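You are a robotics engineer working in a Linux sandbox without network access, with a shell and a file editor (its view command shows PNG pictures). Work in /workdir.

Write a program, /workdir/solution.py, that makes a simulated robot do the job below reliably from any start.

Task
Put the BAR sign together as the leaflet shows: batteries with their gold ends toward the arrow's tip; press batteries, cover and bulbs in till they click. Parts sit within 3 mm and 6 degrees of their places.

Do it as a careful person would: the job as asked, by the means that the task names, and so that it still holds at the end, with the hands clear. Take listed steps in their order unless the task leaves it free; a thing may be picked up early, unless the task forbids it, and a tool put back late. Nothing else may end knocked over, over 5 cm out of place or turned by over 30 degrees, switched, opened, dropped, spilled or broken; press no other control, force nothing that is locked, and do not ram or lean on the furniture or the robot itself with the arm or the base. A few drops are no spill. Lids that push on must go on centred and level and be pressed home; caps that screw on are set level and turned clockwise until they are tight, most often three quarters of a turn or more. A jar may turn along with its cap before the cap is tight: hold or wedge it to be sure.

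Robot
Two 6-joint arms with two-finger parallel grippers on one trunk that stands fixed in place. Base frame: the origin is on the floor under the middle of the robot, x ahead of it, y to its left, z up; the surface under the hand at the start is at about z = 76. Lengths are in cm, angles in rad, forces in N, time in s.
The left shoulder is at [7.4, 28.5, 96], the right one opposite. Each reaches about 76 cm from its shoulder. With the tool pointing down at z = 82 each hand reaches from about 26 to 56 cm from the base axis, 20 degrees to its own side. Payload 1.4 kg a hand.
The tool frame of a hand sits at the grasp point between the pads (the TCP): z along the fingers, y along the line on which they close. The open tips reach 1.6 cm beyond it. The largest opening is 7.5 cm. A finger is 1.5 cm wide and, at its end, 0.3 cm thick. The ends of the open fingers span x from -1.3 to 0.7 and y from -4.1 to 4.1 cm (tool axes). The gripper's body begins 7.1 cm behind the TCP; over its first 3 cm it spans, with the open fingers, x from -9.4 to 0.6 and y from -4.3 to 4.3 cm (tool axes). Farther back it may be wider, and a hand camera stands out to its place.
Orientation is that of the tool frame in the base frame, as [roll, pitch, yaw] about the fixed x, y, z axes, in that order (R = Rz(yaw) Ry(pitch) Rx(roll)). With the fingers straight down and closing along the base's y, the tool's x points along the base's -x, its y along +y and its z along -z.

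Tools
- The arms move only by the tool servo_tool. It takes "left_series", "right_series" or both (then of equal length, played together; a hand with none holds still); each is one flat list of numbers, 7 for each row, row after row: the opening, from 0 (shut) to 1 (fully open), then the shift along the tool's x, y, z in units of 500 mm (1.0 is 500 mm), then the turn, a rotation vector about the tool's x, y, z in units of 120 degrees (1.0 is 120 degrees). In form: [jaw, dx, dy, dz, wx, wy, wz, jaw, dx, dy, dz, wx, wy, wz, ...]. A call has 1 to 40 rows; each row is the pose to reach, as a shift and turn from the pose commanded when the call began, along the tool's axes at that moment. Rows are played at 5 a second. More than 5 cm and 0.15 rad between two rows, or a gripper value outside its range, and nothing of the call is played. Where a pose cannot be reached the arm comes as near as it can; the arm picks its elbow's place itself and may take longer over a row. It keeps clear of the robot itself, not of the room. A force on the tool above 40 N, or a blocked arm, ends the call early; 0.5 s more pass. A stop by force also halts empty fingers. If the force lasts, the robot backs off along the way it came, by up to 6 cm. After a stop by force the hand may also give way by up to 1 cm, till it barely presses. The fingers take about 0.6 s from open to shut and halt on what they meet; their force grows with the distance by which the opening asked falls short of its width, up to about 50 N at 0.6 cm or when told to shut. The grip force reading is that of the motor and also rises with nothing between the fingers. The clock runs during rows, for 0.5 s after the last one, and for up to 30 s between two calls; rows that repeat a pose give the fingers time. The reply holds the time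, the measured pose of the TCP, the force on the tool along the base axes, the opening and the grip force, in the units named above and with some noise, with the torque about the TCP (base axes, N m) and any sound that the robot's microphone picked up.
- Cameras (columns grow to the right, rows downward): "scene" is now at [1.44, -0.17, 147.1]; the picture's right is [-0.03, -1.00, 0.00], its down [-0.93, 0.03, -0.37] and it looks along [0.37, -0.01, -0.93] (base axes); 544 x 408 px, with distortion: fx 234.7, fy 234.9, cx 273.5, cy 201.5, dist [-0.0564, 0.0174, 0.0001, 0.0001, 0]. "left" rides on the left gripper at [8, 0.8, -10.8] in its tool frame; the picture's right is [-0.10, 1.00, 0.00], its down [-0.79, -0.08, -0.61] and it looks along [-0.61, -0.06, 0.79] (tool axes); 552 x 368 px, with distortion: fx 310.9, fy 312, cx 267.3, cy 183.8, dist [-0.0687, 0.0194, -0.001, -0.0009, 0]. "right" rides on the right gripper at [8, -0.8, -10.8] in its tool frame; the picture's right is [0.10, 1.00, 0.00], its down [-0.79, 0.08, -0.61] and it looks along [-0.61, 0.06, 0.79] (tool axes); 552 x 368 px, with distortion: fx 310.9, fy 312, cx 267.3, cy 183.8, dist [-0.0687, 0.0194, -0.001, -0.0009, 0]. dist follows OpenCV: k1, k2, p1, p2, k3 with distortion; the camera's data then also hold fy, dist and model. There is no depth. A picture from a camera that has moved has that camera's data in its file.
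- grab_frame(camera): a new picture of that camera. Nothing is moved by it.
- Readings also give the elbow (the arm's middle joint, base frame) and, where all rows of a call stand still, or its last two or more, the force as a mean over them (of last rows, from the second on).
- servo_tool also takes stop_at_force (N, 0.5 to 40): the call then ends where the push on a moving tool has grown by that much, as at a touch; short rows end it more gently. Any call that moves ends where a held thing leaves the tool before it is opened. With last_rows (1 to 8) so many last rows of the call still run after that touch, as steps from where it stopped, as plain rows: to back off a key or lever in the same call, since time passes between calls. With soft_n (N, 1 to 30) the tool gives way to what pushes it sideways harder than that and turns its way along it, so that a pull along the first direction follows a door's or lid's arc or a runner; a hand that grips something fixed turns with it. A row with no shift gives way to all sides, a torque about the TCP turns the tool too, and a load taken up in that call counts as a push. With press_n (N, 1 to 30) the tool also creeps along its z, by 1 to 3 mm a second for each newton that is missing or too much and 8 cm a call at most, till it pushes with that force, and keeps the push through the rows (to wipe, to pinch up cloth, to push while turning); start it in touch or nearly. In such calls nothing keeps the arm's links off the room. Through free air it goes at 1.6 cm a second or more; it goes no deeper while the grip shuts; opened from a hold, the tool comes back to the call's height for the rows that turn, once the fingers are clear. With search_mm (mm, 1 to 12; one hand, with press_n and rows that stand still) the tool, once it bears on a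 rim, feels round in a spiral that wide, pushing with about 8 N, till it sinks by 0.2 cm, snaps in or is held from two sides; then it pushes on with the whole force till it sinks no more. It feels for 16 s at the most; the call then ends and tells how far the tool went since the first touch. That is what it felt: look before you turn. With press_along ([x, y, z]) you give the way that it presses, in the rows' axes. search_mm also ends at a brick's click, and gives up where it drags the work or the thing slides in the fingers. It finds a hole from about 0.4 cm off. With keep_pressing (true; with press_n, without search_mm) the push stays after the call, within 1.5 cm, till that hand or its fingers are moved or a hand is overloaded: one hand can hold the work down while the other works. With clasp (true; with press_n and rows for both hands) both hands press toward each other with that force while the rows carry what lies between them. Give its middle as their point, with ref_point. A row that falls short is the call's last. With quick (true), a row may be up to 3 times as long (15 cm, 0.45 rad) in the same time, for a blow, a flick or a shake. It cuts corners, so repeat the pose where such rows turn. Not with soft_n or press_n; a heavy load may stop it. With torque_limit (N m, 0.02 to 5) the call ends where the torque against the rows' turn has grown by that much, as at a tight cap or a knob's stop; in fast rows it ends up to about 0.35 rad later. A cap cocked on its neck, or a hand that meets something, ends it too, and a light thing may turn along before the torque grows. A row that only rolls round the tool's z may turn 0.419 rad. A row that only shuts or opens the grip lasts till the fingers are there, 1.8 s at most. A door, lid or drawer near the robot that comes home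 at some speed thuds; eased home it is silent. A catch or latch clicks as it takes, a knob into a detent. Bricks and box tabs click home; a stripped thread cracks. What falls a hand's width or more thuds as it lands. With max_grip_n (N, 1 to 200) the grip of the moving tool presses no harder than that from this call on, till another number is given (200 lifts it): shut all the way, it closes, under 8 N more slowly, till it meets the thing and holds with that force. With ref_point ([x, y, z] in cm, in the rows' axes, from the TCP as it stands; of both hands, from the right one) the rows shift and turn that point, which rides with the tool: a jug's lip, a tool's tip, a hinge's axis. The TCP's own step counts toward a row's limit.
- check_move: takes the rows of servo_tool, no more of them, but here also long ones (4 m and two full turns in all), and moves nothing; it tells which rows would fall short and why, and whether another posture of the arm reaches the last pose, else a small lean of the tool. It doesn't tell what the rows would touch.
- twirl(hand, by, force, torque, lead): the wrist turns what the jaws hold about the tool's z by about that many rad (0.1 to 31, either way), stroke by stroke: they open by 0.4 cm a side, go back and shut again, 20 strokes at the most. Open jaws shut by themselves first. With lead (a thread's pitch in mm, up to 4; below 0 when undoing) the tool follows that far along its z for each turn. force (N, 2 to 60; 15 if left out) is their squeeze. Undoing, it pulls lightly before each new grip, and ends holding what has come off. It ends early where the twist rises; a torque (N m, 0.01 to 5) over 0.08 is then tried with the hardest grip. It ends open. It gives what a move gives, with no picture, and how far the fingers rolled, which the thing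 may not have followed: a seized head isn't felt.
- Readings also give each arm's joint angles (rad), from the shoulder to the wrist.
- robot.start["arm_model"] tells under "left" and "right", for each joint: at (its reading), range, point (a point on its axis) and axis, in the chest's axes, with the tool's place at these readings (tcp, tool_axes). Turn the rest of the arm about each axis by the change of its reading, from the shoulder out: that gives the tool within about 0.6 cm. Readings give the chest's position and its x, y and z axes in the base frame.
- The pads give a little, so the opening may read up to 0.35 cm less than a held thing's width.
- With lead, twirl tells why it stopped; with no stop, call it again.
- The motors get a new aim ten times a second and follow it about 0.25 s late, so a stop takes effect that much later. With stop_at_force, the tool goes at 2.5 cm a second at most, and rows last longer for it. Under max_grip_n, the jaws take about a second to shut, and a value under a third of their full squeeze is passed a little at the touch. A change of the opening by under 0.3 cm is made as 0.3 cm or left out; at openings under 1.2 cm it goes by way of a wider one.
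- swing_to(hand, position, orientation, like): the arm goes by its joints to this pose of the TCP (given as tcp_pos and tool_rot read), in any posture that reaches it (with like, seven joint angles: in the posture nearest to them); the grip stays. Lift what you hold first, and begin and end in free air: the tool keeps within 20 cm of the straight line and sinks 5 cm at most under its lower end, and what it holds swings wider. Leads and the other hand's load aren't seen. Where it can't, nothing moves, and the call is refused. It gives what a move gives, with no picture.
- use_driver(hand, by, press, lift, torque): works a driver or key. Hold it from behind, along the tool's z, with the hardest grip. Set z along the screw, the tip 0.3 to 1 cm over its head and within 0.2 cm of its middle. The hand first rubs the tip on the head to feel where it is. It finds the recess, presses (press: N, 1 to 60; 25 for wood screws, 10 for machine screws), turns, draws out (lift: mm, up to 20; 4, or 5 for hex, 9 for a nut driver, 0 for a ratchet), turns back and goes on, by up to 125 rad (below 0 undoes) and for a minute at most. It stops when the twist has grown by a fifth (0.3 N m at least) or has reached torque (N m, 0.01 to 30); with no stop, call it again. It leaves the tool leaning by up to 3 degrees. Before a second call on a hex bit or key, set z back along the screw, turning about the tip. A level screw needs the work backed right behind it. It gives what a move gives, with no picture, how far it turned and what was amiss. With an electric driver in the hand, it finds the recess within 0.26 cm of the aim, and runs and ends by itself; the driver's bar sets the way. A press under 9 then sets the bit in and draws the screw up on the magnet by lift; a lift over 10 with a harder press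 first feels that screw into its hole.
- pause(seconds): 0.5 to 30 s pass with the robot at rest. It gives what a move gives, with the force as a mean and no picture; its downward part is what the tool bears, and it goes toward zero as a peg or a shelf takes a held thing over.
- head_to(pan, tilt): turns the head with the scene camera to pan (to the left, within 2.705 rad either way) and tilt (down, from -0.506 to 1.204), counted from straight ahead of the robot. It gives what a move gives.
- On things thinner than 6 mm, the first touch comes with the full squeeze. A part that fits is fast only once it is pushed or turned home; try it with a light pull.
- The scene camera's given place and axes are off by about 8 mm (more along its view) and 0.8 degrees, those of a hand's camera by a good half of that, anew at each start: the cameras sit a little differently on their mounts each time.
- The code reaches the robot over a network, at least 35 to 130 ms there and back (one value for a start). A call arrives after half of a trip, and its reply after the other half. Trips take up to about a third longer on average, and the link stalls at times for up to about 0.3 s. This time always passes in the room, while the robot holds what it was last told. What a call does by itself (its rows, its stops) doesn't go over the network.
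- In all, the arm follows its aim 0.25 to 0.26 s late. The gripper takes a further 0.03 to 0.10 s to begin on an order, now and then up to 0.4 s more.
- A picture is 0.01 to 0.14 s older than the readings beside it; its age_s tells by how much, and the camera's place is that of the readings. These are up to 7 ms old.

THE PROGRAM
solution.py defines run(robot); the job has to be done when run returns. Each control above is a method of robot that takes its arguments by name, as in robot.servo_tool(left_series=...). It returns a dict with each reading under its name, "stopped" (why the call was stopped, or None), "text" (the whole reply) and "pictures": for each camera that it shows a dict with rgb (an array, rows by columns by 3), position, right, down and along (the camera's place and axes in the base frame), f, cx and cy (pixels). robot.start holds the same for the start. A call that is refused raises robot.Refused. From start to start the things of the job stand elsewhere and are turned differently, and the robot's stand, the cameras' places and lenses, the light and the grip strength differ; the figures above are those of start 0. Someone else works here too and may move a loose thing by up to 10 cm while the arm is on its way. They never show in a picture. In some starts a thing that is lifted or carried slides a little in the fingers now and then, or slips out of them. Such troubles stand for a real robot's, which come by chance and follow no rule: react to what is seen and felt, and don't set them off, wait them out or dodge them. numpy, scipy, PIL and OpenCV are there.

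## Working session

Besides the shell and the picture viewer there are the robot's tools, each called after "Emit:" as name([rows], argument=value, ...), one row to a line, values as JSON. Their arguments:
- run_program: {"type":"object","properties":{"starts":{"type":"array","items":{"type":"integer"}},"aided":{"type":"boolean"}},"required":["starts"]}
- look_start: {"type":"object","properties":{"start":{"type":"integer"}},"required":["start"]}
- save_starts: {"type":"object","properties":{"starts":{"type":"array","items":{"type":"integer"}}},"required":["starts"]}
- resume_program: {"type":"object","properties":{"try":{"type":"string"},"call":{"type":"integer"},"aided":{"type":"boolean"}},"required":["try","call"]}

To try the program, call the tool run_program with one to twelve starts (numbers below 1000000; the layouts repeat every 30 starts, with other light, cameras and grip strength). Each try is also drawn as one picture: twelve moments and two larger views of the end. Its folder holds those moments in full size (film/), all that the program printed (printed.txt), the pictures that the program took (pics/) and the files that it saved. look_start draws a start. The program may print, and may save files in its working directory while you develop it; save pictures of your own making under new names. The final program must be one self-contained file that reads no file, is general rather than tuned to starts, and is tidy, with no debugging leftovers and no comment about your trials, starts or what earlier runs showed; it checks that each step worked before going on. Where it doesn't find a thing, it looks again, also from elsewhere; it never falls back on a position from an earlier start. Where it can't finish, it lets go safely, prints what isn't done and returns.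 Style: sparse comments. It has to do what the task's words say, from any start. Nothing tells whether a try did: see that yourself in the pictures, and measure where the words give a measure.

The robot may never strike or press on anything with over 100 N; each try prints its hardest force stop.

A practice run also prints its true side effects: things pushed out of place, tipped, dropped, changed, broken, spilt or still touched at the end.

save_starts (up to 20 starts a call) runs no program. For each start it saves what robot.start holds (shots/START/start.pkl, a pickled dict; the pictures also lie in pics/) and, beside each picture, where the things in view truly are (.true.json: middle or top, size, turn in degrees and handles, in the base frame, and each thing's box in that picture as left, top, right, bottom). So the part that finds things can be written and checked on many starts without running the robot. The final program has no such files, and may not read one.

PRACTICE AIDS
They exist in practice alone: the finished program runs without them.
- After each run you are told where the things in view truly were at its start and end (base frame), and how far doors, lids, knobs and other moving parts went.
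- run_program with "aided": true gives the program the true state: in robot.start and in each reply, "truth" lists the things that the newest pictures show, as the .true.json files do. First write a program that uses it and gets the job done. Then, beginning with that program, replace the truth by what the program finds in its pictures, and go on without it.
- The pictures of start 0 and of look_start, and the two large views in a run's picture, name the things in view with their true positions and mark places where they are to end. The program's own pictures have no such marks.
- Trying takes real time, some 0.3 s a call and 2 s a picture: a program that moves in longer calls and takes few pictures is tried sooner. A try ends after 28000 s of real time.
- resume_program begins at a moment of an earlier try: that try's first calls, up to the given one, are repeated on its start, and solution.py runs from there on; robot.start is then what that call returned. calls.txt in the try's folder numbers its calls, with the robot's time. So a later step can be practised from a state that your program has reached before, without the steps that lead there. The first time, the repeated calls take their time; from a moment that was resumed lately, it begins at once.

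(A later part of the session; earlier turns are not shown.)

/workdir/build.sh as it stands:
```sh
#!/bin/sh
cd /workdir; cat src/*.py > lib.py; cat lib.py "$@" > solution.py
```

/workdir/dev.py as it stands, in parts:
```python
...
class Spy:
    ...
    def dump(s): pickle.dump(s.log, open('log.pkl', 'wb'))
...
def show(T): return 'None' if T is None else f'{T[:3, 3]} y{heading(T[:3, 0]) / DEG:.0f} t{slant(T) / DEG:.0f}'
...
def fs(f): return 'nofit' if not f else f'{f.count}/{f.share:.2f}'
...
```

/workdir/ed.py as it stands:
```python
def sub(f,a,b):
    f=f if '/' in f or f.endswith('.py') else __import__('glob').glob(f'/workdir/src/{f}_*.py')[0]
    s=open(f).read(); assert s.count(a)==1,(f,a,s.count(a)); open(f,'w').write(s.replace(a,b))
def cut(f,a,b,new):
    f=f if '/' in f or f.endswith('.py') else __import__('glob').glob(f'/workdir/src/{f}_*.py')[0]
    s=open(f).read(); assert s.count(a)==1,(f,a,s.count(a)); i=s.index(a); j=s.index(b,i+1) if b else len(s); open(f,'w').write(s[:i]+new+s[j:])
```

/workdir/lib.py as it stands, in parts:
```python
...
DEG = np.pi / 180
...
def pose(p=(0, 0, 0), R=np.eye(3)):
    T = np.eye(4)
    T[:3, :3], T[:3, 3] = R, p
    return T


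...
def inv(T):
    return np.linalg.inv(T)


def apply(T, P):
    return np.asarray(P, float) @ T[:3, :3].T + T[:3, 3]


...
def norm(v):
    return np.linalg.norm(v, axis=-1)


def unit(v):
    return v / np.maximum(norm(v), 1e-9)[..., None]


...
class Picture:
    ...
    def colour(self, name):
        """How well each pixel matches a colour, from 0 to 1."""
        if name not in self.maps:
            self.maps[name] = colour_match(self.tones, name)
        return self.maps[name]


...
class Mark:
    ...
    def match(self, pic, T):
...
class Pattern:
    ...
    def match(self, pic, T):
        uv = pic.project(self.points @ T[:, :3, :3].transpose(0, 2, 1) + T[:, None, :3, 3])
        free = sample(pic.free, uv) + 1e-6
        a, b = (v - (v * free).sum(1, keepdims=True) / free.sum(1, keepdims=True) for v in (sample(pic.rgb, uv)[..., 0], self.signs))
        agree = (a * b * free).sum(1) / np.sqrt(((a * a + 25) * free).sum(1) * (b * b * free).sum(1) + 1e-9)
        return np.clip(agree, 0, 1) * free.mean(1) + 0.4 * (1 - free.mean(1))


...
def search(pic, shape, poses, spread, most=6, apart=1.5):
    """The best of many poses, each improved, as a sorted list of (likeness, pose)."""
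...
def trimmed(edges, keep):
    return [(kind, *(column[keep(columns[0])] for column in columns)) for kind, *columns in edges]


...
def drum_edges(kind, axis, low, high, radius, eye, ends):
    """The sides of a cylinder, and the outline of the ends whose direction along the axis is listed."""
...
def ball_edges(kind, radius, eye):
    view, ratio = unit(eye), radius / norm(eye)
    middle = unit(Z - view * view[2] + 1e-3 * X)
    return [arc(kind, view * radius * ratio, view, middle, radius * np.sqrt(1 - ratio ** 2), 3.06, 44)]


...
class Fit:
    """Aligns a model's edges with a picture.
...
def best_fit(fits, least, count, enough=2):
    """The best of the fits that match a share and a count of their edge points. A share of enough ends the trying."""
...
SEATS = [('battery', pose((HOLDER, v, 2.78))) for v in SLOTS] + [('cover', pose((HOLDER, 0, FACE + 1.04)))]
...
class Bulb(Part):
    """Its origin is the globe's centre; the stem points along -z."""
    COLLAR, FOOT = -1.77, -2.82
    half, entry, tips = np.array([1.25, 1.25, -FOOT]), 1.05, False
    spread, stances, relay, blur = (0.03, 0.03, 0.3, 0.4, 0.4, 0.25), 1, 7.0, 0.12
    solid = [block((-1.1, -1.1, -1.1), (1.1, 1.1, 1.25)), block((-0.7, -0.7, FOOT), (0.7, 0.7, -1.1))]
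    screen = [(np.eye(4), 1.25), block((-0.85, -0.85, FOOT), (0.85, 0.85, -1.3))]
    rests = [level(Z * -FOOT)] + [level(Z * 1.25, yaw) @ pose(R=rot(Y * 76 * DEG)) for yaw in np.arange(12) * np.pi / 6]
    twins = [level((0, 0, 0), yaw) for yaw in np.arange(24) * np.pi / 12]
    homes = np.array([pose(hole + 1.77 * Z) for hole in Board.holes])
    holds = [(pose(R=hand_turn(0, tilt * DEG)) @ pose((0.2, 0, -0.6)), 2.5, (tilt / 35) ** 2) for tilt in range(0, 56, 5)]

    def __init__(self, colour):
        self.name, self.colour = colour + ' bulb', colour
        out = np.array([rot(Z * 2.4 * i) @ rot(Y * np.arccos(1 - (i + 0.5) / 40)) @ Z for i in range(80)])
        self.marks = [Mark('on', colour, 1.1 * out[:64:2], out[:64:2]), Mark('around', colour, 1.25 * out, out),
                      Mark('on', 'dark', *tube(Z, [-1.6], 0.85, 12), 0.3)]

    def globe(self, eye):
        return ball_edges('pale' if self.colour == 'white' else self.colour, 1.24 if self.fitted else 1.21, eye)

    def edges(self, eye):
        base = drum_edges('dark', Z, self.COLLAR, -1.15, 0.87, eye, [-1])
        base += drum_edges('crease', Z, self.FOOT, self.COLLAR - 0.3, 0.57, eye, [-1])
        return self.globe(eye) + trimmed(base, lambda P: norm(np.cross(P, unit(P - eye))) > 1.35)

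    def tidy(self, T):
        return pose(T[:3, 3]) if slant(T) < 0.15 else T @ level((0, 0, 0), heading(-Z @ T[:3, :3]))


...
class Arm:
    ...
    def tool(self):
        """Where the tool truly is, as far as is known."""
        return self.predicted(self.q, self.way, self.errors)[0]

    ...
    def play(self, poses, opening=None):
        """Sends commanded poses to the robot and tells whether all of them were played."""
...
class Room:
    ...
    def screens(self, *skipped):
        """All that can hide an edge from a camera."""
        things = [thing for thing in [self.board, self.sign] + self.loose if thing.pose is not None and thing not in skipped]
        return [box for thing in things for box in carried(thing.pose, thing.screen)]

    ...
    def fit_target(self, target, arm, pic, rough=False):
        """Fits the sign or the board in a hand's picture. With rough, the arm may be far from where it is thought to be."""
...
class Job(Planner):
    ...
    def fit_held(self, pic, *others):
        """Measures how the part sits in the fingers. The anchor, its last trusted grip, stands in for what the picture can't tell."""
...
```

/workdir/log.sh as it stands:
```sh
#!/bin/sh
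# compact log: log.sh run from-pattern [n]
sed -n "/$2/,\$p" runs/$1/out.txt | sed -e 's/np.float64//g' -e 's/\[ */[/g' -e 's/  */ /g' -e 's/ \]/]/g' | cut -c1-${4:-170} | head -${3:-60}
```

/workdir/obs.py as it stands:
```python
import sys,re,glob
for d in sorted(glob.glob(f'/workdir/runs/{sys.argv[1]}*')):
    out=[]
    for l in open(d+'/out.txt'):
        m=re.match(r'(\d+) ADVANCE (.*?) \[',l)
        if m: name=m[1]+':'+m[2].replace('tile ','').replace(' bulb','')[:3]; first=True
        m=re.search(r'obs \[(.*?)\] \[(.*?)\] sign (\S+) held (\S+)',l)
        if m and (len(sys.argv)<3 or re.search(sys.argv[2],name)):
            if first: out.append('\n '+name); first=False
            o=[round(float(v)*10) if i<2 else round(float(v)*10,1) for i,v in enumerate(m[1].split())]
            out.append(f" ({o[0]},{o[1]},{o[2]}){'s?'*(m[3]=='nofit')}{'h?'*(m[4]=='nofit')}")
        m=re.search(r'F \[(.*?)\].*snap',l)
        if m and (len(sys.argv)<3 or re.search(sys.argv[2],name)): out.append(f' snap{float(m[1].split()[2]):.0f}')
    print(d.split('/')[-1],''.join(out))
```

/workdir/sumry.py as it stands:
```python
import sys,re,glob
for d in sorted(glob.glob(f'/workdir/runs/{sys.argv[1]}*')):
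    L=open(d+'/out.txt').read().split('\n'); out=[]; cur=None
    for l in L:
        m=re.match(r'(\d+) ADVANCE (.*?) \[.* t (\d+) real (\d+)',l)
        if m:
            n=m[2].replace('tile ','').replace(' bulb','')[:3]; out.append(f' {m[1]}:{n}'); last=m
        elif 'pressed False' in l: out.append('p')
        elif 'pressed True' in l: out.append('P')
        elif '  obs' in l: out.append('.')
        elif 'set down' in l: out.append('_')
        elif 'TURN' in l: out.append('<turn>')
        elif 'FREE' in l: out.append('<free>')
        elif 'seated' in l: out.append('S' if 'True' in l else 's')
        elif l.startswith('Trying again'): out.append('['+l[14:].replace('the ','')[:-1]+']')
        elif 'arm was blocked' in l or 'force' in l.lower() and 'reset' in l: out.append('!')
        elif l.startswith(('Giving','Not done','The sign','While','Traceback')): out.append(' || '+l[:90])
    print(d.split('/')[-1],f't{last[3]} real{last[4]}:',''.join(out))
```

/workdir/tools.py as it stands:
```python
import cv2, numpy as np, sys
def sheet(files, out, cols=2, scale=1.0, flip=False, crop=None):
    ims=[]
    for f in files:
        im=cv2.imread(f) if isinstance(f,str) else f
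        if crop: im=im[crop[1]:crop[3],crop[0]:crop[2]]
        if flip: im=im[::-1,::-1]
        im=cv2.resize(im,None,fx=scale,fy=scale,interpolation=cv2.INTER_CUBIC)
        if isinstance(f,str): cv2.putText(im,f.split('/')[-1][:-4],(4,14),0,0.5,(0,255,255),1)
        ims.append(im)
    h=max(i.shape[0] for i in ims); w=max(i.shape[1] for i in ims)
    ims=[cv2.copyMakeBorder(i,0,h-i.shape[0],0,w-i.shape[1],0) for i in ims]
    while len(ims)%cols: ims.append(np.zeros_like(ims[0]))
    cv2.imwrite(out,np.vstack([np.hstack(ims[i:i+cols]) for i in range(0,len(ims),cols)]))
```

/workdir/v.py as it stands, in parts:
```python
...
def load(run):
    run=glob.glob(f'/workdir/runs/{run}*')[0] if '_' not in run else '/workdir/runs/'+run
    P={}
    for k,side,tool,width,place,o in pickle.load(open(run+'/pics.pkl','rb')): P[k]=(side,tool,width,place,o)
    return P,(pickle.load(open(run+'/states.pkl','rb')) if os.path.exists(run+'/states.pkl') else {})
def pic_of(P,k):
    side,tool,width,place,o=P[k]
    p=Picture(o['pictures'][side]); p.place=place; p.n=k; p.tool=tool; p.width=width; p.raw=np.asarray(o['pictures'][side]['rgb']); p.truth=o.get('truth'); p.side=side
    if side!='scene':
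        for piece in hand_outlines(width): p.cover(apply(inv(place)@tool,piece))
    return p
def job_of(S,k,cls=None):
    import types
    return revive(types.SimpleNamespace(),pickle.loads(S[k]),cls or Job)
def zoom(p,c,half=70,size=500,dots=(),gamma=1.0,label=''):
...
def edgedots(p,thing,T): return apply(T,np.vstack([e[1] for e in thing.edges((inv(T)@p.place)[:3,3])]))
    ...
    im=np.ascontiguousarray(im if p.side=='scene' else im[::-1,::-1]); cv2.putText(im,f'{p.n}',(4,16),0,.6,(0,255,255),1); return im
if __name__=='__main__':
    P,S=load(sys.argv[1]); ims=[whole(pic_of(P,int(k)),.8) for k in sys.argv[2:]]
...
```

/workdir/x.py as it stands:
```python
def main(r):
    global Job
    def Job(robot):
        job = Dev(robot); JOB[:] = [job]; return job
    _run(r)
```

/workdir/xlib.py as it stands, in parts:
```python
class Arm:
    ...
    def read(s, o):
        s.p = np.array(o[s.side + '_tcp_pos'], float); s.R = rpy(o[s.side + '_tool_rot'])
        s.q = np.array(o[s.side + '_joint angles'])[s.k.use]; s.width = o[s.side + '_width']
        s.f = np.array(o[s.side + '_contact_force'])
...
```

```bash
cd /workdir; python3 sumry.py 026; python3 obs.py 026 'whi|yel'
```

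```text
026_start3 t1061 real1111:  30:bat...P 55:bat...P 77:cov_ 103:cov...P 124:B_ 140:B...S 159:A_ 174:A...S 193:R_ 208:R...S 227:whi[white bulb needs another grip] 235:whi_ 254:whi...P 275:whi_ 296:whi.[a pose is out of reach]_ 315:whi_ 332:whi_![left arm was stopped]_ 353:whi_ 372:whi_ 386:whi_ 400:whi_ 414:whi_ 428:whi_![left arm was stopped]_ 449:whi_![left arm was stopped]_ 473:whi_ 492:whi.[a pose is out of reach]_ 510:whi_ 529:whi_ 543:whi.[a pose is out of reach]_ 561:whi_ 580:whi_ || Giving up: the white bulb is not in its place. || Not done: white bulb, white bulb, yellow bulb, yellow bulb, yellow bulb, yellow bulb, yell
026_start5 t1004 real1181:  31:bat_ 50:bat_ 65:bat_ 79:bat_ 93:bat_ 107:bat...P 126:bat...P 147:cov_ 169:cov...P 192:B<free>_ 211:B_ 225:B...S 245:A_ 260:A...S 279:R_ 294:R...S 313:whi_ 331:whi...P 354:whi_ 377:whi_ 392:whi_ 406:whi_ 420:whi_ 434:whi...P 454:whi_ 471:whi...P 492:yel....P 515:yel_ 537:yel......P 567:yel...P 590:yel...P 612:yel_ 628:yel...P || The sign is assembled.
026_start6 t944 real1094:  30:bat...P 56:bat...P 76:cov_ 97:cov...P 118:B_ 136:B...S 155:A_ 170:A...S 189:R_ 204:R...S 223:whi_ 240:whi...P 261:whi_ 278:whi...P 299:whi_ 324:whi...P 347:yel...P 372:yel_ 389:yel.....P 417:yel...P 442:yel.[a pose is out of reach]_ 462:yel[yellow bulb is not where it was] 471:yel...P 495:yel_ 515:yel...P || The sign is assembled.
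026_start8 t1039 real1144:  30:bat_ 49:bat_ 63:bat....P 85:bat...P 105:cov_ 126:cov...P 146:B_ 166:B...S 185:A_ 201:A.....S 226:R_ 241:R[left arm was stopped] 255:R...S 275:whi_ 302:whi...P 323:whi[white bulb needs another grip] 333:whi......P 365:whi[white bulb needs another grip] 374:whi[white bulb needs another grip] 383:whi<free><turn>_ 405:whi<free><turn>_ 422:whi<free><turn>_ 447:whi<free><turn>_ 465:whi<free><turn>[yellow bulb needs another grip] 472:whi<free><turn>_ 492:whi<free><turn>_ 506:whi<free><turn>_ 520:whi<free><turn>_ 536:whi<free><turn>_ 550:whi<free><turn>_ 564:whi<free><turn>_ 580:whi<free><turn>_ 594:whi<free><turn>[yellow bulb is not where it was] 603:whi<free><turn>[yellow bulb is not where it was] 616:whi[white bulb needs another grip] || Giving up: the white bulb is not in its place. || Not done: white bulb, yellow bulb, yellow bulb, yellow bulb, yellow bulb, yellow bulb
026_start3 
 254:whi (-2,2,32.6) (2,-1,24.2) (2,-1,1.7) snap16
 296:whi (-4,1,30.4)
 492:whi (-5,4,32.7)
 543:whi (-1,5,33.3)
026_start5 
 331:whi (-1,2,40.1) (-1,1,19.7) (-1,0,0.1)s? snap16
 434:whi (0,0,38.3) (2,0,23.3) (0,0,2.0) snap16
 471:whi (-1,2,34.4) (2,0,21.2) (1,0,1.6) snap16
 492:yel (1,-6,32.1) (-4,-4,13.3) (0,1,18.4) (0,2,2.2)h? snap16
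 537:yel (-3,4,38.5) (2,1,18.2) (1,1,10.3) (-2,3,16.1) (-1,0,15.4) (0,0,-0.6)s? snap17
 567:yel (-2,0,33.9) (1,0,16.9) (1,0,1.1) snap18
 590:yel (1,2,34.2) (0,1,18.7) (1,1,1.4) snap12
 628:yel (1,3,36.5) (2,1,15.4) (1,0,0.6) snap16
026_start6 
 240:whi (-2,2,32.0) (-1,-1,15.0) (1,0,2.0) snap15
 278:whi (0,1,35.7) (-1,1,15.9) (1,0,1.7) snap14
 324:whi (-2,1,36.6) (0,0,17.6) (-1,0,3.3) snap16
 347:yel (-1,1,35.7) (0,-1,18.0) (1,-1,1.0) snap15
 389:yel (-1,-2,37.3) (0,1,16.8) (-2,0,10.2) (-1,-1,16.0) (2,0,0.6) snap17
 417:yel (-3,0,35.3) (-2,1,17.9) (1,0,1.7) snap16
 442:yel (-2,0,36.1)
 471:yel (0,3,36.0) (0,1,16.5) (0,0,1.4) snap14
 515:yel (0,1,37.6) (-1,0,15.6) (0,0,2.0) snap15
026_start8 
 302:whi (-2,-2,35.0) (0,1,17.8) (0,0,1.3) snap16
 333:whi (0,2,36.0) (-1,1,11.3) (1,4,11.0) (-1,4,15.3) (0,2,14.8) (2,1,1.5) snap17
```

```bash
cd /workdir; ./log.sh 026_start3 '^275 ADV' 75 150 | grep -v landed
```

```text
275 ADVANCE white bulb [10.2 0.] t 543 real 625
278 spot white bulb 43/0.96 [50.89 -35.22 80.72] y-97 t1 T[48.9, -34.5, 79.9] y-90 t0
278 plan white bulb 9.8 right tilt 0 span 2.5 direct False
280 spot white bulb 54/0.75 [50.92 -35.08 80.61] y-70 t76 T[48.9, -34.5, 79.9] y-90 t0
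282 spot white bulb 36/1.00 [50.78 -34.96 81.06] y-119 t0 T[48.9, -34.5, 79.9] y-90 t0
284 spot white bulb 50/0.86 [50.52 -35.08 80.67] y20 t1 T[48.9, -34.5, 79.9] y-90 t0
288 held 42/0.81 d[-0.18 -0.03 -0.02] [0.1 3.8 -0.2] w2.35 at [-0.28 -0.03 0.67]
288 set down 
290 held 42/0.79 d[-0.02 0.02 0.03] [0.1 0.1 -0.3] w2.35 at [-0.3 -0.01 0.7]
296 spot white bulb 51/0.71 [53.02 3.11 80.26] y17 t1 T[51.2, 4.0, 79.2] y-119 t0
296 ADVANCE white bulb [10.2 0.] t 587 real 674
296 plan white bulb 2.6 left tilt 30 span 2.5 direct True
299 spot white bulb 64/0.91 [53.21 3.45 80.23] y-5 t3 T[51.2, 4.0, 79.2] y-119 t0
303 held 49/0.96 d[0.15 0.03 -0.17] [-1.7 -5.3 2.] w2.38 at [-0.07 0.03 0.56]
305 obs [-0.43 0.1 3.04] [0.3 -0.2 0.2] sign 332/0.89 held 48/0.94 d[0.03 -0. -0.] [0. -0.9 -0.] w2.38 T[60.8, 9.9, 84.1] y-103 t6
Trying again: a pose is out of reach.
305 set down 
307 held 49/0.94 d[-0.02 -0. 0.06] [-0.1 -0.2 0.1] w2.38 at [-0.07 0.02 0.62]
313 spot white bulb 59/0.87 [36.52 -1.37 79.11] y-20 t3 T[34.6, -0.7, 78.0] y-134 t0
313 REVIEW
315 board [62.69 -1.15 77.2] y-90 t0 sign [62.98 19.59 77.2] y-90 t0
315 ADVANCE white bulb [10.2 0.] t 628 real 713
317 spot white bulb 51/0.88 [36.55 -1.49 79.07] y-7 t2 T[34.6, -0.7, 78.0] y-134 t0
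317 plan white bulb 2.5 left tilt 30 span 2.5 direct True
320 spot white bulb 68/0.97 [36.53 -1.32 79.15] y4 t3 T[34.6, -0.7, 78.0] y-134 t0
324 held 51/0.96 d[0.13 0.03 -0.16] [0.4 -5.8 -0.5] w2.38 at [0.01 0.03 0.53]
324 set down 
326 held 45/0.87 d[0. 0. 0.05] [0.2 -1. -0.2] w2.38 at [0.02 0.03 0.57]
332 spot white bulb 43/0.63 [36.67 -1.13 79.1] y-36 t2 T[34.6, -0.5, 78.0] y-165 t0
332 ADVANCE white bulb [10.2 0.] t 662 real 743
332 plan white bulb 2.5 left tilt 30 span 2.5 direct True
334 spot white bulb 60/0.86 [36.56 -1.2 79.14] y-5 t3 T[34.6, -0.5, 78.0] y-165 t0
338 held 52/0.98 d[0.08 0.03 -0.2] [0.6 -6.6 -0.7] w2.38 at [-0.02 0.03 0.32]
338 set down 
340 held 45/0.85 d[-0. 0.01 0.04] [0.2 -0.4 -0.2] w2.38 at [-0.02 0.03 0.37]
 341 servo l 4 [34.14 -1.34 79.89] F [-0.9 -0.7 0.3] w 2.38 stopped in row 4 (left hand): the force on the tool passed its limit at 40 N (the readings
Trying again: the left arm was stopped.
343 set down 
345 held 47/0.89 d[-0.01 -0. 0.03] [-0.1 0. 0.1] w2.38 at [-0.03 0.03 0.39]
351 spot white bulb 50/0.74 [36.59 -1.15 79.06] y-22 t2 T[34.5, -0.5, 78.0] y165 t0
351 REVIEW
353 board [62.69 -1.15 77.2] y-90 t0 sign [62.98 19.58 77.2] y-90 t0
353 ADVANCE white bulb [10.2 0.] t 692 real 773
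355 spot white bulb 49/0.84 [36.58 -1.34 78.98] y-7 t3 T[34.5, -0.5, 78.0] y165 t0
357 spot white bulb 52/0.90 [36.67 -1.36 79.04] y-6 t2 T[34.5, -0.5, 78.0] y165 t0
357 plan white bulb 2.6 left tilt 30 span 2.5 direct True
360 spot white bulb 60/0.86 [36.54 -1.15 79.09] y4 t2 T[34.5, -0.5, 78.0] y165 t0
364 held 52/1.00 d[0.15 0.02 -0.23] [-0.4 -5.8 0.4] w2.38 at [-0.11 0.02 0.39]
364 set down 
366 held 44/0.83 d[0.02 0.01 0.02] [0.2 -0.8 -0.2] w2.38 at [-0.09 0.03 0.41]
372 spot white bulb 62/0.91 [36.61 -1.16 79.15] y-43 t3 T[34.6, -0.6, 78.0] y135 t0
372 ADVANCE white bulb [10.2 0.] t 727 real 805
372 plan white bulb 2.6 left tilt 30 span 2.5 direct True
374 spot white bulb 67/0.96 [36.54 -1.21 79.15] y11 t3 T[34.6, -0.6, 78.0] y135 t0
378 held 49/0.92 d[0.13 0.03 -0.12] [0.3 -6.3 -0.3] w2.38 at [-0.02 0.03 0.52]
378 set down 
380 held 49/0.92 d[-0. 0. 0.06] [0.2 -0.6 -0.2] w2.38 at [-0.03 0.03 0.58]
386 spot white bulb 61/0.90 [36.61 -1.17 79.14] y-34 t3 T[34.6, -0.6, 78.0] y104 t0
386 ADVANCE white bulb [10.2 0.] t 745 real 825
386 plan white bulb 2.6 left tilt 30 span 2.5 direct True
388 spot white bulb 67/0.96 [36.57 -1.25 79.16] y3 t3 T[34.6, -0.6, 78.0] y104 t0
392 held 52/0.98 d[0.16 0.03 -0.11] [0.3 -6.1 -0.4] w2.38 at [-0.13 0.03 0.43]
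392 set down 
394 held 47/0.89 d[0.02 0. -0.02] [0.1 -0.4 -0.1] w2.38 at [-0.11 0.03 0.41]
400 spot white bulb 64/0.94 [36.61 -1.23 79.15] y-34 t3 T[34.7, -0.6, 78.0] y73 t0
400 ADVANCE white bulb [10.2 0.] t 763 real 844
400 plan white bulb 2.6 left tilt 30 span 2.5 direct True
402 spot white bulb 70/1.00 [36.59 -1.27 79.17] y10 t3 T[34.7, -0.6, 78.0] y73 t0
```

```bash
cd /workdir; ./log.sh 026_start8 '^323 ADV' 8 150; ./log.sh 026_start8 '^365 ADV' 32 150 | grep -v landed; echo;  ./log.sh 026_start5 '^31 ADV' 30 150 | grep -v landed
```

```text
323 ADVANCE white bulb [10.2 0.] t 578 real 696
323 plan white bulb None
326 spot white bulb 40/0.77 [54.11 -38.74 80.77] y-81 t1 T[54.7, -38.5, 79.9] y-90 t0
328 spot white bulb 35/0.67 [54.06 -38.91 80.76] y-99 t1 T[54.7, -38.5, 79.9] y-90 t0
328 plan white bulb 6.6 right tilt 40 span 2.5 direct True
330 spot white bulb 49/0.70 [53.82 -38.6 80.84] y40 t76 T[54.7, -38.5, 79.9] y-90 t0
Trying again: the white bulb needs another grip.
331 REVIEW
365 ADVANCE white bulb [0. -5.] t 644 real 786
367 spot white bulb 52/0.72 [54.21 -38.88 80.62] y9 t76 T[54.7, -38.5, 79.9] y-90 t0
369 spot white bulb 30/0.68 [54.18 -38.87 80.67] y-85 t0 T[54.7, -38.5, 79.9] y-90 t0
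369 plan white bulb 8.9 right tilt 10 span 2.5 direct False
371 spot white bulb 52/0.72 [53.92 -38.69 81.01] y9 t76 T[54.7, -38.5, 79.9] y-90 t0
Trying again: the white bulb needs another grip.
372 REVIEW
374 board [59.65 -10.84 77.2] y-90 t0 sign [59.6 10.05 77.2] y-89 t0
374 ADVANCE white bulb [0. -5.] t 659 real 800
376 spot white bulb 50/0.69 [53.99 -38.73 81.04] y10 t76 T[54.7, -38.5, 79.9] y-90 t0
378 spot white bulb 39/0.89 [54.15 -38.86 80.66] y-91 t0 T[54.7, -38.5, 79.9] y-90 t0
378 plan white bulb 8.9 right tilt 10 span 2.5 direct False
380 spot white bulb 49/0.68 [53.99 -38.75 80.89] y9 t76 T[54.7, -38.5, 79.9] y-90 t0
Trying again: the white bulb needs another grip.
381 REVIEW
383 board [59.65 -10.84 77.2] y-90 t0 sign [59.6 10.05 77.2] y-89 t0
383 ADVANCE white bulb [0. -5.] t 674 real 814
385 spot white bulb 50/0.69 [53.97 -38.76 81.01] y11 t76 T[54.7, -38.5, 79.9] y-90 t0
387 spot white bulb 53/0.74 [53.93 -38.89 80.95] y9 t76 T[54.7, -38.5, 79.9] y-90 t0
387 plan white bulb None
387 FREE white bulb
387 TURN white bulb
389 spot yellow bulb 42/0.81 [54.12 -44.87 80.83] y-95 t0 T[54.7, -44.5, 79.9] y-90 t0
391 spot yellow bulb 45/0.87 [54.2 -44.94 80.7] y-83 t0 T[54.7, -44.5, 79.9] y-90 t0
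393 spot yellow bulb 37/0.71 [54.18 -44.82 80.89] y-83 t0 T[54.7, -44.5, 79.9] y-90 t0
397 held 42/0.89 d[0.12 -0.02 -0.09] [2.9 -4.9 -1.5] w2.38 at [-0.05 -0.02 0.41]
397 set down aside
399 held 40/0.85 d[-0.01 0.01 0.03] [0.1 0.1 -0.] w2.38 at [-0.06 -0.01 0.44]
405 spot yellow bulb 41/0.64 [38.78 -28.49 78.8] y-12 t1 T[39.7, -28.2, 78.0] y-105 t0
405 ADVANCE white bulb [0. -5.] t 702 real 847
405 plan white bulb None

31 ADVANCE battery [-13.27 1.49] t 65 real 58
34 spot battery 64/0.94 [43.28 15.62 76.6] y84 t3 T[43.3, 17.5, 76.7] y85 t0
36 spot battery 63/0.93 [48.61 10.11 77.88] y-90 t3 T[48.7, 12.0, 77.9] y-90 t0
36 plan battery 13.8 left tilt 12 span 1.4 direct True
38 spot battery 63/0.93 [43.14 15.45 76.61] y85 t0 T[43.3, 17.5, 76.7] y85 t0
42 held 28/1.00 d[-0.02 -0.01 -0.21] [0. -0.6 0.2] w1.3 at [0.24 -0.01 1.23]
42 set down 
44 held 27/0.96 d[-0.01 -0. 0.01] [-0. -0.2 -0.1] w1.3 at [0.23 -0.01 1.24]
50 spot battery 65/0.96 [34.43 3.29 76.76] y135 t0 T[34.5, 5.7, 76.7] y135 t0
50 ADVANCE battery [-13.27 1.49] t 96 real 85
50 plan battery 11.5 left tilt 10 span 1.4 direct True
52 spot battery 60/0.88 [34.54 3.31 76.71] y135 t0 T[34.5, 5.7, 76.7] y135 t0
57 held 27/1.00 d[-0.03 -0.01 -0.15] [0. 0.2 0.4] w1.3 at [0.12 -0.01 1.16]
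57 set down 
59 held 25/0.93 d[-0.01 -0.01 0.01] [-0. -0.2 -0.1] w1.3 at [0.11 -0.02 1.18]
65 spot battery 65/0.96 [34.66 3.37 76.75] y135 t0 T[34.6, 5.6, 76.7] y135 t0
65 ADVANCE battery [-13.27 1.49] t 112 real 101
65 plan battery 11.6 left tilt 10 span 1.4 direct True
67 spot battery 65/0.96 [34.62 3.28 76.81] y135 t0 T[34.6, 5.6, 76.7] y135 t0
71 held 26/1.00 d[-0.06 0. -0.14] [0. -0.3 0.2] w1.3 at [0.06 0. 1.14]
71 set down 
73 held 23/0.88 d[-0.01 -0. 0.01] [-0. -0.1 -0.] w1.3 at [0.05 0. 1.15]
79 spot battery 63/0.93 [34.43 3.43 76.78] y135 t0 T[34.4, 5.7, 76.7] y135 t0
79 ADVANCE battery [-13.27 1.49] t 128 real 115
79 plan battery 11.5 left tilt 10 span 1.4 direct True
81 spot battery 63/0.93 [34.41 3.38 76.76] y135 t1 T[34.4, 5.7, 76.7] y135 t0
```

```bash
cd /workdir; python3 - <<'E'
import json
T=json.load(open('shots/0/pics/000_scene.true.json')) if __import__('os').path.exists('shots/0/pics/000_scene.true.json') else None
T=T if isinstance(T,list) else T.get('things',T)
print([t for t in T if 'bulb' in t['name']][0])
E
cat > t34.py <<'E'
from v import *
ims=[]
for run,k in (('026_start3',324),('026_start5',501),('026_start6',247),('026_start6',522)):
    P,S=load(run); k=min(P,key=lambda c:abs(c-k)+(0 if c in S and pickle.loads(S[c])['job'].get('grip') is not None else 9)); j=job_of(S,k); p=pic_of(P,k); T0=j.arm.tool@j.grip; f=j.fit_held(p,j.grip)
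    print(k,show(T0),show(f.pose),fs(f),f.swell)
    ims.append(zoom(p,apply(f.pose,(0,0,-.8)),62,480,[(edgedots(p,j.part,f.pose),(0,0,255))],.6))
cv2.imwrite('v/a.png',np.hstack(ims))
E
python3 t34.py
```

```text
{'name': 'yellow globe bulb', 'centre': [43.9, -21.5, 79.9], 'size': [2.5, 2.5, 4.1], 'yaw': -90.0, 'tilt': 0, 'foot_top_z': [77.9, 82.0], 'box': [333, 152, 340, 162]}
324 [36.52 -1.15 82.46] y0 t0 [36.34 -1.07 82.53] y0 t6 51/0.96 0.11835459394984854
501 [66.68 -1.12 85.76] y15 t0 [66.48 -1.56 85.84] y15 t1 37/0.76 0.15019454862836304
247 [ 34.59 -17.79  82.55] y-0 t0 [ 34.58 -17.74  82.59] y1 t6 46/0.87 0.005997734649151779
522 [34.37 -1.88 82.54] y0 t0 [34.33 -1.88 82.53] y0 t4 39/0.81 0.06426332990679552
```

View /workdir/v/a.png

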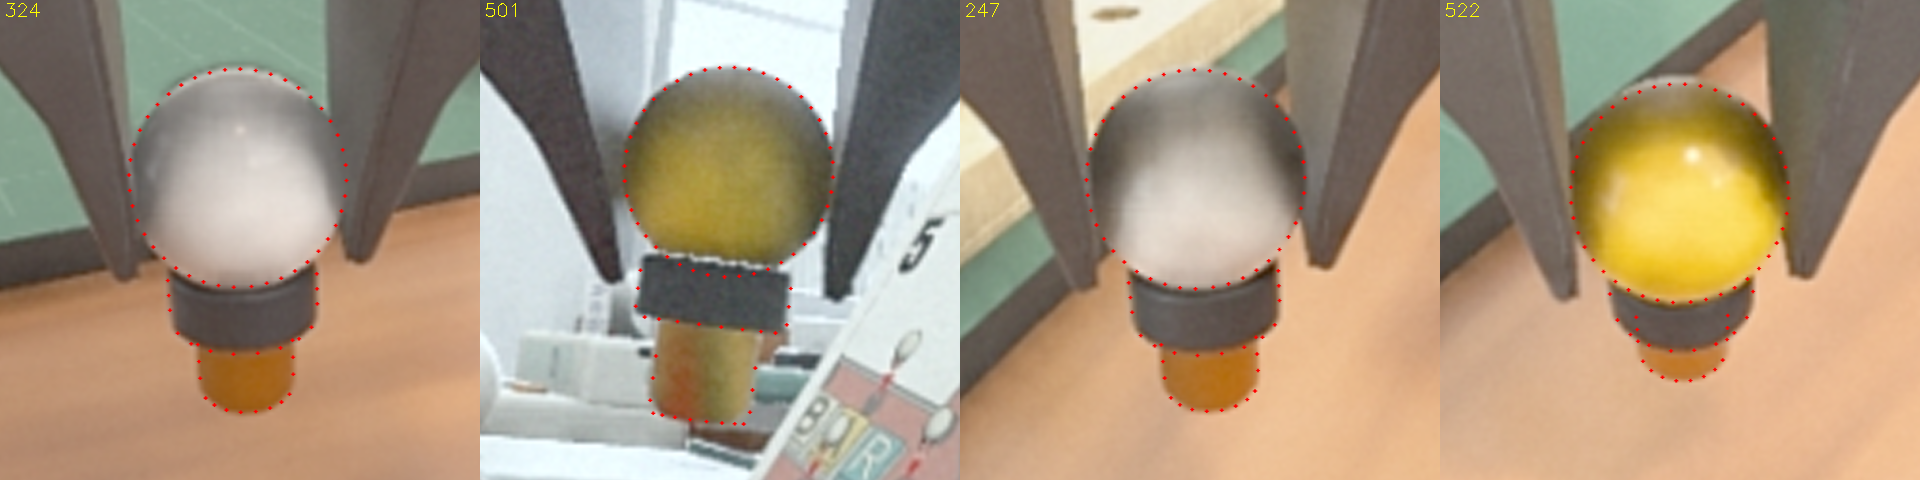

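```bash
cd /workdir; cat > t35.py <<'E'
from v import *
import re
def cases(run,pat):
    txt=open(f'runs/{run}/out.txt').read().split('ADVANCE ')
    for blk in txt[1:]:
        if not re.match('.*?'+pat,blk.split('\n')[0]) or not ('pressed True' in blk or 'seated True' in blk): continue
        obs=[(int(m[1]),np.array(m[2].split(),float),np.array(m[3].split(','),float),m) for m in re.finditer(r'(?m)^(\d+) +obs \[(.*?)\].* T\[(.*?)\]',blk)]
        held=int(re.search(r'(?m)^(\d+) +held',blk)[1]); uv=np.array(re.search(r'\[(.*?)\]',blk)[1].split(),float)
        yield blk.split(' [')[0],uv,held,obs
C=[]
for run in '025_start12 025_start2 025_start5 026_start3 026_start5 026_start6 026_start8'.split():
    P,S=load(run)
    for name,uv,held,obs in cases(run,'bulb'):
        seat=[s for n,s in SEATS if n==name and norm(s[:2,3]-uv)<.1][0]
        later=[t['centre'] for k in sorted(P) if k>obs[-1][0] for t in (P[k][4].get('truth') or []) if 'centre' in t and norm(np.array(t['centre'])-obs[-1][2])<.8 and t['name']!='arrow sign']
        final=np.array(later[0]) if later else obs[-1][2]
        j=job_of(S,held); p=pic_of(P,held); tt=min([t for t in p.truth if t['name']==j.part.colour+' globe bulb'],key=lambda t:-t['centre'][2])['tilt']
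        item=dict(name=name,colour=j.part.colour,grip=j.grip,tilt=tt,views=[(p,j.arm.tool,j.screens(j.part),None,None)])
        for k,o,T,m in obs[:2]:
            p=pic_of(P,k); j=job_of(S,k); j.fit_held(p); f=j.fit_target(j.sign,j.arm,p)
            if f: item['views'].append((p,j.arm.tool,j.screens(j.part),apply(f.pose@seat,(0,0,-.8)),T-final))
        for v in item['views']:
            p=v[0]; del p.raw; p.maps={n:p.colour(n) for n in ('pale' if item['colour']=='white' else 'yellow','dark')}; p.tones=None
        C.append(item)
    del P
pickle.dump(C,open('/tmp/bulbs.pkl','wb')); print(len(C),[c['tilt'] for c in C])
E
python3 t35.py; ls -la /tmp/bulbs.pkl
```

```text
38 [0, 1, 0, 1, 0, 1, 0, 0, 1, 0, 3, 1, 0, 1, 2, 0, 1, 1, 1, 1, 0, 1, 0, 0, 0, 1, 3, 0, 0, 0, 78, 1, 0, 0, 0, 0, 1, 8]
-rw-r--r-- 1 agent agent 557011393 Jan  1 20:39 /tmp/bulbs.pkl
```

```bash
cd /workdir; cat > t36.py <<'E'
from v import *
C=[c for c in pickle.load(open('/tmp/bulbs.pkl','rb')) if c['tilt']<2 and len(c['views'])==3]
def trial(label,R=1.24,collar=.87,col=-1.77,stem=.57,foot=-2.82,tip=.57,play=.1,depth=.22,show_=False):
    E=[]
    for c in C:
        def edges(eye):
            base=drum_edges('dark',Z,col,-1.15,collar,eye,[-1])+drum_edges('crease',Z,foot+.15,col-.3,stem,eye,[])+drum_edges('crease',Z,foot,foot+.2,tip,eye,[-1])[2:]
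            return ball_edges('pale' if c['colour']=='white' else 'yellow',R,eye)+trimmed(base,lambda P:norm(np.cross(P,unit(P-eye)))>1.35)
        pl=np.array([.04,play,.06,depth,.15,depth]); anchor=c['grip']; e=[]
        for i,(p,tool,screens,place,true) in enumerate(c['views']):
            F=[Fit(p,tool@anchor,edges,pl*(1 if i==0 else .5),r,screens,tool@pose(anchor[:3,3])) for r in ([4,3,2,2],[10,7,4,3,2,2])]
            f=best_fit(F,.3,10,.8) or F[0]; ray=unit((f.pose-p.place)[:3,3]); fwd=unit(ray*(1,1,0))
            if i==0: anchor=inv(tool)@f.pose; tilt=np.arcsin(f.pose[:3,2]@fwd)/DEG; share=f.share; sw=f.swell; view=np.arccos(-ray[2])/DEG
            else: d=apply(f.pose,(0,0,-.8))-place-true; e.append([d@fwd*10,d[2]*10])
        E.append([c['colour']=='white',view,tilt,*np.mean(e,0),share,sw])
    E=np.array(E); w=E[:,0]>0; lo=E[:,1]<60
    print(f'{label:22}','tilt w/y/steep/flat',np.round([E[m,2].mean() for m in (w,~w,lo,~lo)],1),'sd',E[:,2].std().round(1),'fwd',np.round([E[m,3].mean() for m in (w,~w,lo,~lo)],1),'sd',E[:,3].std().round(2),'z',E[:,4].mean().round(1),'share',E[:,5].mean().round(3),'swell',E[:,6].mean().round(2))
if __name__=='__main__':
    trial('R1.24'); trial('R1.21',R=1.21); trial('tip.47',tip=.47); trial('tip.47 col-1.72',tip=.47,col=-1.72); trial('tip.47 col-1.72 c.85',tip=.47,col=-1.72,collar=.85)
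    trial('+stem.55',tip=.47,col=-1.72,collar=.85,stem=.55); trial('+R1.22',R=1.22,tip=.47,col=-1.72,collar=.85,stem=.55); trial('+R1.21 tip.42',R=1.21,tip=.42,col=-1.70,collar=.84,stem=.55)
E
python3 t36.py
```

```text
R1.24                  tilt w/y/steep/flat [-2.7 -1.7 -2.4 -2.1] sd 1.4 fwd [1.2 1.8 1.8 1.4] sd 0.94 z -0.8 share 0.854 swell 0.03
R1.21                  tilt w/y/steep/flat [-4.  -2.6 -3.7 -3.1] sd 2.0 fwd [0.  1.1 0.5 0.6] sd 1.26 z -0.2 share 0.818 swell 0.09
tip.47                 tilt w/y/steep/flat [ 0.   0.7 -0.2  0.5] sd 1.2 fwd [0.5 1.2 1.2 0.8] sd 0.89 z -0.7 share 0.878 swell -0.09
tip.47 col-1.72        tilt w/y/steep/flat [-1.2  0.   0.1 -0.7] sd 1.3 fwd [-0.   0.9  1.3  0.3] sd 1.06 z -0.7 share 0.873 swell -0.02
tip.47 col-1.72 c.85   tilt w/y/steep/flat [-1.  -0.2  0.3 -0.8] sd 1.1 fwd [0.1 0.9 1.3 0.3] sd 1.08 z -0.7 share 0.867 swell 0.13
+stem.55               tilt w/y/steep/flat [-1.  -0.1  0.3 -0.7] sd 1.0 fwd [0.1 0.9 1.3 0.3] sd 1.09 z -0.7 share 0.824 swell 0.12
+R1.22                 tilt w/y/steep/flat [-1.6 -0.5 -0.5 -1.1] sd 1.0 fwd [-0.7  0.5  0.5 -0.2] sd 1.25 z -0.3 share 0.831 swell 0.19
+R1.21 tip.42          tilt w/y/steep/flat [-0.9  0.1  0.4 -0.6] sd 1.0 fwd [-1.6  0.2 -0.1 -0.7] sd 1.92 z -0.2 share 0.828 swell 0.21
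```

```bash
cd /workdir; cat > t37.py <<'E'
from t36 import *
trial('R1.225 tip.47',R=1.225,tip=.47); trial('R1.225 tip.45',R=1.225,tip=.45); trial('R1.23 tip.46 col1.76',R=1.23,tip=.46,col=-1.76)
trial('R1.225 play.05',R=1.225,tip=.46,play=.05); trial('R1.225 p.03',R=1.225,tip=.46,play=.03); trial('R1.225 p.05 d.12',R=1.225,tip=.46,play=.05,depth=.12); trial('R1.225 p.05 d.35',R=1.225,tip=.46,play=.05,depth=.35)
trial('stem.585',R=1.225,tip=.46,play=.05,stem=.585); trial('collar.885',R=1.23,tip=.46,play=.05,collar=.885); trial('collar.855',R=1.225,tip=.46,play=.05,collar=.855); trial('foot2.85',R=1.225,tip=.44,play=.05,foot=-2.85)
E
python3 t37.py; grep -n "t7[0-9]$\|t8$" runs/026_start6/out.txt | head -8 | cut -c1-170
```

```text
R1.225 tip.47          tilt w/y/steep/flat [-0.5  0.2 -0.8  0.1] sd 1.5 fwd [-0.1  0.9  0.6  0.4] sd 1.17 z -0.4 share 0.855 swell -0.04
R1.225 tip.45          tilt w/y/steep/flat [ 0.1  0.8 -0.3  0.7] sd 1.4 fwd [-0.2  0.8  0.5  0.3] sd 1.13 z -0.4 share 0.845 swell -0.05
R1.23 tip.46 col1.76   tilt w/y/steep/flat [-0.3  0.4 -0.3  0.2] sd 1.1 fwd [-0.1  0.8  0.8  0.3] sd 0.87 z -0.5 share 0.872 swell -0.06
R1.225 play.05         tilt w/y/steep/flat [-0.2  0.4 -0.5  0.3] sd 1.2 fwd [-0.2  0.8  0.6  0.3] sd 1.08 z -0.4 share 0.857 swell -0.05
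R1.225 p.03            tilt w/y/steep/flat [-0.2  0.2 -0.4  0.1] sd 0.8 fwd [-0.1  0.8  0.6  0.3] sd 0.99 z -0.4 share 0.856 swell -0.05
R1.225 p.05 d.12       tilt w/y/steep/flat [-0.1  0.5 -0.1  0.4] sd 1.4 fwd [0.1 1.3 1.2 0.6] sd 1.44 z -0.7 share 0.838 swell -0.02
R1.225 p.05 d.35       tilt w/y/steep/flat [-0.3  0.4 -0.7  0.2] sd 1.1 fwd [-0.4  0.6 -0.   0.2] sd 1.07 z -0.2 share 0.854 swell -0.08
stem.585               tilt w/y/steep/flat [-0.2  0.4 -0.5  0.3] sd 1.2 fwd [0.  0.9 0.6 0.5] sd 1.05 z -0.5 share 0.855 swell -0.04
collar.885             tilt w/y/steep/flat [-0.1  0.5 -0.4  0.4] sd 1.1 fwd [-0.   0.7  0.7  0.3] sd 0.86 z -0.4 share 0.842 swell -0.16
collar.855             tilt w/y/steep/flat [-0.1  0.5 -0.3  0.4] sd 1.1 fwd [-0.   0.7  0.6  0.3] sd 0.78 z -0.4 share 0.872 swell 0.06
foot2.85               tilt w/y/steep/flat [-0.6  0.  -0.6 -0.2] sd 1.0 fwd [0.1 1.1 0.6 0.6] sd 1.11 z -0.5 share 0.853 swell -0.02
155:324  spot white bulb 49/0.94 [42.68 -2.69 78.57] y-145 t76 T[43.6, -2.2, 78.3] y-48 t77
158:327  spot white bulb 63/0.88 [42.91 -2.58 78.63] y-140 t75 T[43.6, -2.2, 78.3] y-48 t77
```

```bash
cd /workdir; python3 - <<'E'
from ed import *
sub('d',"1.24 if self.fitted else 1.21, eye)","1.24 if self.fitted else 1.225, eye)")
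cut('d',"        base = drum_edges('dark', Z, self.COLLAR","        return self.globe(eye) +","""        base = drum_edges('dark', Z, self.COLLAR, -1.15, 0.855, eye, [-1])
        base += drum_edges('crease', Z, self.FOOT + 0.15, self.COLLAR - 0.3, 0.57, eye, [])
        base += drum_edges('crease', Z, self.FOOT, self.COLLAR, 0.46, eye, [-1])[2:]
""")
sub('d',"""    screen = [(np.eye(4), 1.25)""","""    play = np.array([0.04, 0.06, 0.06, 0.24, 0.15, 0.24])
    screen = [(np.eye(4), 1.25)""")
E
./build.sh dev.py x.py; cat > t38.py <<'E'
import re,glob,sys,numpy as np
np.set_printoptions(precision=2,suppress=True,linewidth=200)
D={}
for d in sorted(sum((glob.glob(f'runs/{r}*') for r in sys.argv[1:]),[])):
    for blk in open(d+'/out.txt').read().split('ADVANCE ')[1:]:
        m=re.search(r'spot (\w+)[^\n]*\n\d+ +landed \[(.*?)\]\n\d+ +held (\S+) d\[(.*?)\] \[(.*?)\] w(\S+) at \[(.*?)\]',blk); p=re.search(r'plan .* (\S+) (left|right) tilt (\d+).*direct (\w+)',blk)
        if m and p: D.setdefault(m[1].replace('white','bulb').replace('yellow','bulb'),[]).append((d[5:],p[2][0],int(p[3]),float(p[1]),np.array(m[2].split(),float),np.array(m[4].split(),float),np.array(m[5].split(),float),np.array(m[7].split(),float)))
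for k,v in D.items():
    print(k,len(v),'landed',np.mean([x[4] for x in v],0),np.std([x[4] for x in v],0),'d',np.mean([x[5] for x in v],0),np.std([x[5] for x in v],0),'rot',np.mean([x[6] for x in v],0),np.std([x[6] for x in v],0))
for x in D['battery']: print(x[0],x[1],x[2],x[3],x[4][2],x[5],x[7])
E
python3 t38.py 025 026
```

```text
battery 24 landed [-0.   -0.   -0.01] [0.07 0.07 0.09] d [-0.06 -0.   -0.1 ] [0.06 0.01 0.07] rot [ 0.02 -0.34  0.24] [0.04 0.35 0.33]
cover 14 landed [-0.02  0.03 -0.03] [0.05 0.06 0.16] d [-0.05  0.   -0.01] [0.07 0.02 0.08] rot [ 0.11  0.46 -0.05] [0.62 1.34 0.6 ]
tile 44 landed [-0.02  0.01 -0.04] [0.1  0.08 0.12] d [-0.09 -0.01  0.02] [0.15 0.05 0.15] rot [0.25 0.26 0.34] [1.18 1.66 0.71]
bulb 89 landed [ 0.  0. -0.] [0.08 0.11 0.09] d [ 0.02  0.   -0.09] [0.11 0.02 0.12] rot [ 0.22 -3.43 -0.33] [1.12 2.24 1.13]
025_start12 l 7 9.7 0.02 [-0.06  0.01 -0.1 ] [0.07 0.01 1.32]
025_start12 l 10 6.9 -0.02 [-0.12 -0.   -0.2 ] [-0.06 -0.    1.2 ]
025_start2 l 14 8.1 0.04 [ 0.02  0.02 -0.06] [0.04 0.02 1.4 ]
025_start2 l 13 6.2 -0.15 [ 0.01  0.01 -0.09] [0.13 0.01 1.16]
025_start5 l 13 15.4 -0.16 [-0.1   0.01 -0.04] [0.13 0.01 1.19]
025_start5 l 12 13.7 -0.19 [ 0.    0.   -0.07] [0.02 0.   1.16]
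025_start5 l 9 11.3 -0.06 [-0.   -0.01  0.12] [ 0.19 -0.01  1.44]
025_start5 l 10 7.1 -0.1 [-0.01  0.01 -0.07] [0.26 0.01 1.21]
025_start8 l 35 13.1 -0.01 [-0.19 -0.01 -0.15] [-0.02 -0.01  1.  ]
026_start3 l 10 9.0 0.06 [-0.21 -0.01  0.03] [ 0.02 -0.01  1.47]
026_start3 l 11 6.5 0.09 [-0.07 -0.01 -0.13] [ 0.08 -0.01  1.36]
026_start5 l 12 13.8 0.06 [-0.02 -0.01 -0.21] [ 0.24 -0.01  1.23]
026_start5 l 10 11.5 -0.08 [-0.03 -0.01 -0.15] [ 0.12 -0.01  1.16]
026_start5 l 10 11.6 -0.12 [-0.06  0.   -0.14] [0.06 0.   1.14]
026_start5 l 10 11.5 0.03 [-0.02  0.01 -0.13] [0.23 0.01 1.28]
026_start5 l 10 11.7 0.03 [-0.07  0.01 -0.17] [0.18 0.01 1.25]
026_start5 l 11 11.9 0.14 [ 0.02 -0.   -0.11] [ 0.25 -0.    1.41]
026_start5 l 20 9.0 -0.02 [-0.13 -0.   -0.07] [ 0.22 -0.    1.33]
026_start6 l 4 4.8 -0.01 [-0.06 -0.03 -0.06] [ 0.08 -0.03  1.33]
026_start6 l 9 4.2 -0.03 [-0.03 -0.04 -0.09] [ 0.06 -0.04  1.29]
026_start8 l 10 12.6 -0.0 [-0.14 -0.02 -0.13] [ 0.06 -0.02  1.26]
026_start8 l 10 12.2 -0.01 [-0.06 -0.02 -0.18] [ 0.02 -0.02  1.22]
026_start8 l 11 12.4 0.04 [-0.01 -0.01 -0.08] [ 0.1  -0.01  1.37]
026_start8 l 12 7.4 0.14 [-0.07 -0.   -0.07] [ 0.08 -0.    1.37]
```

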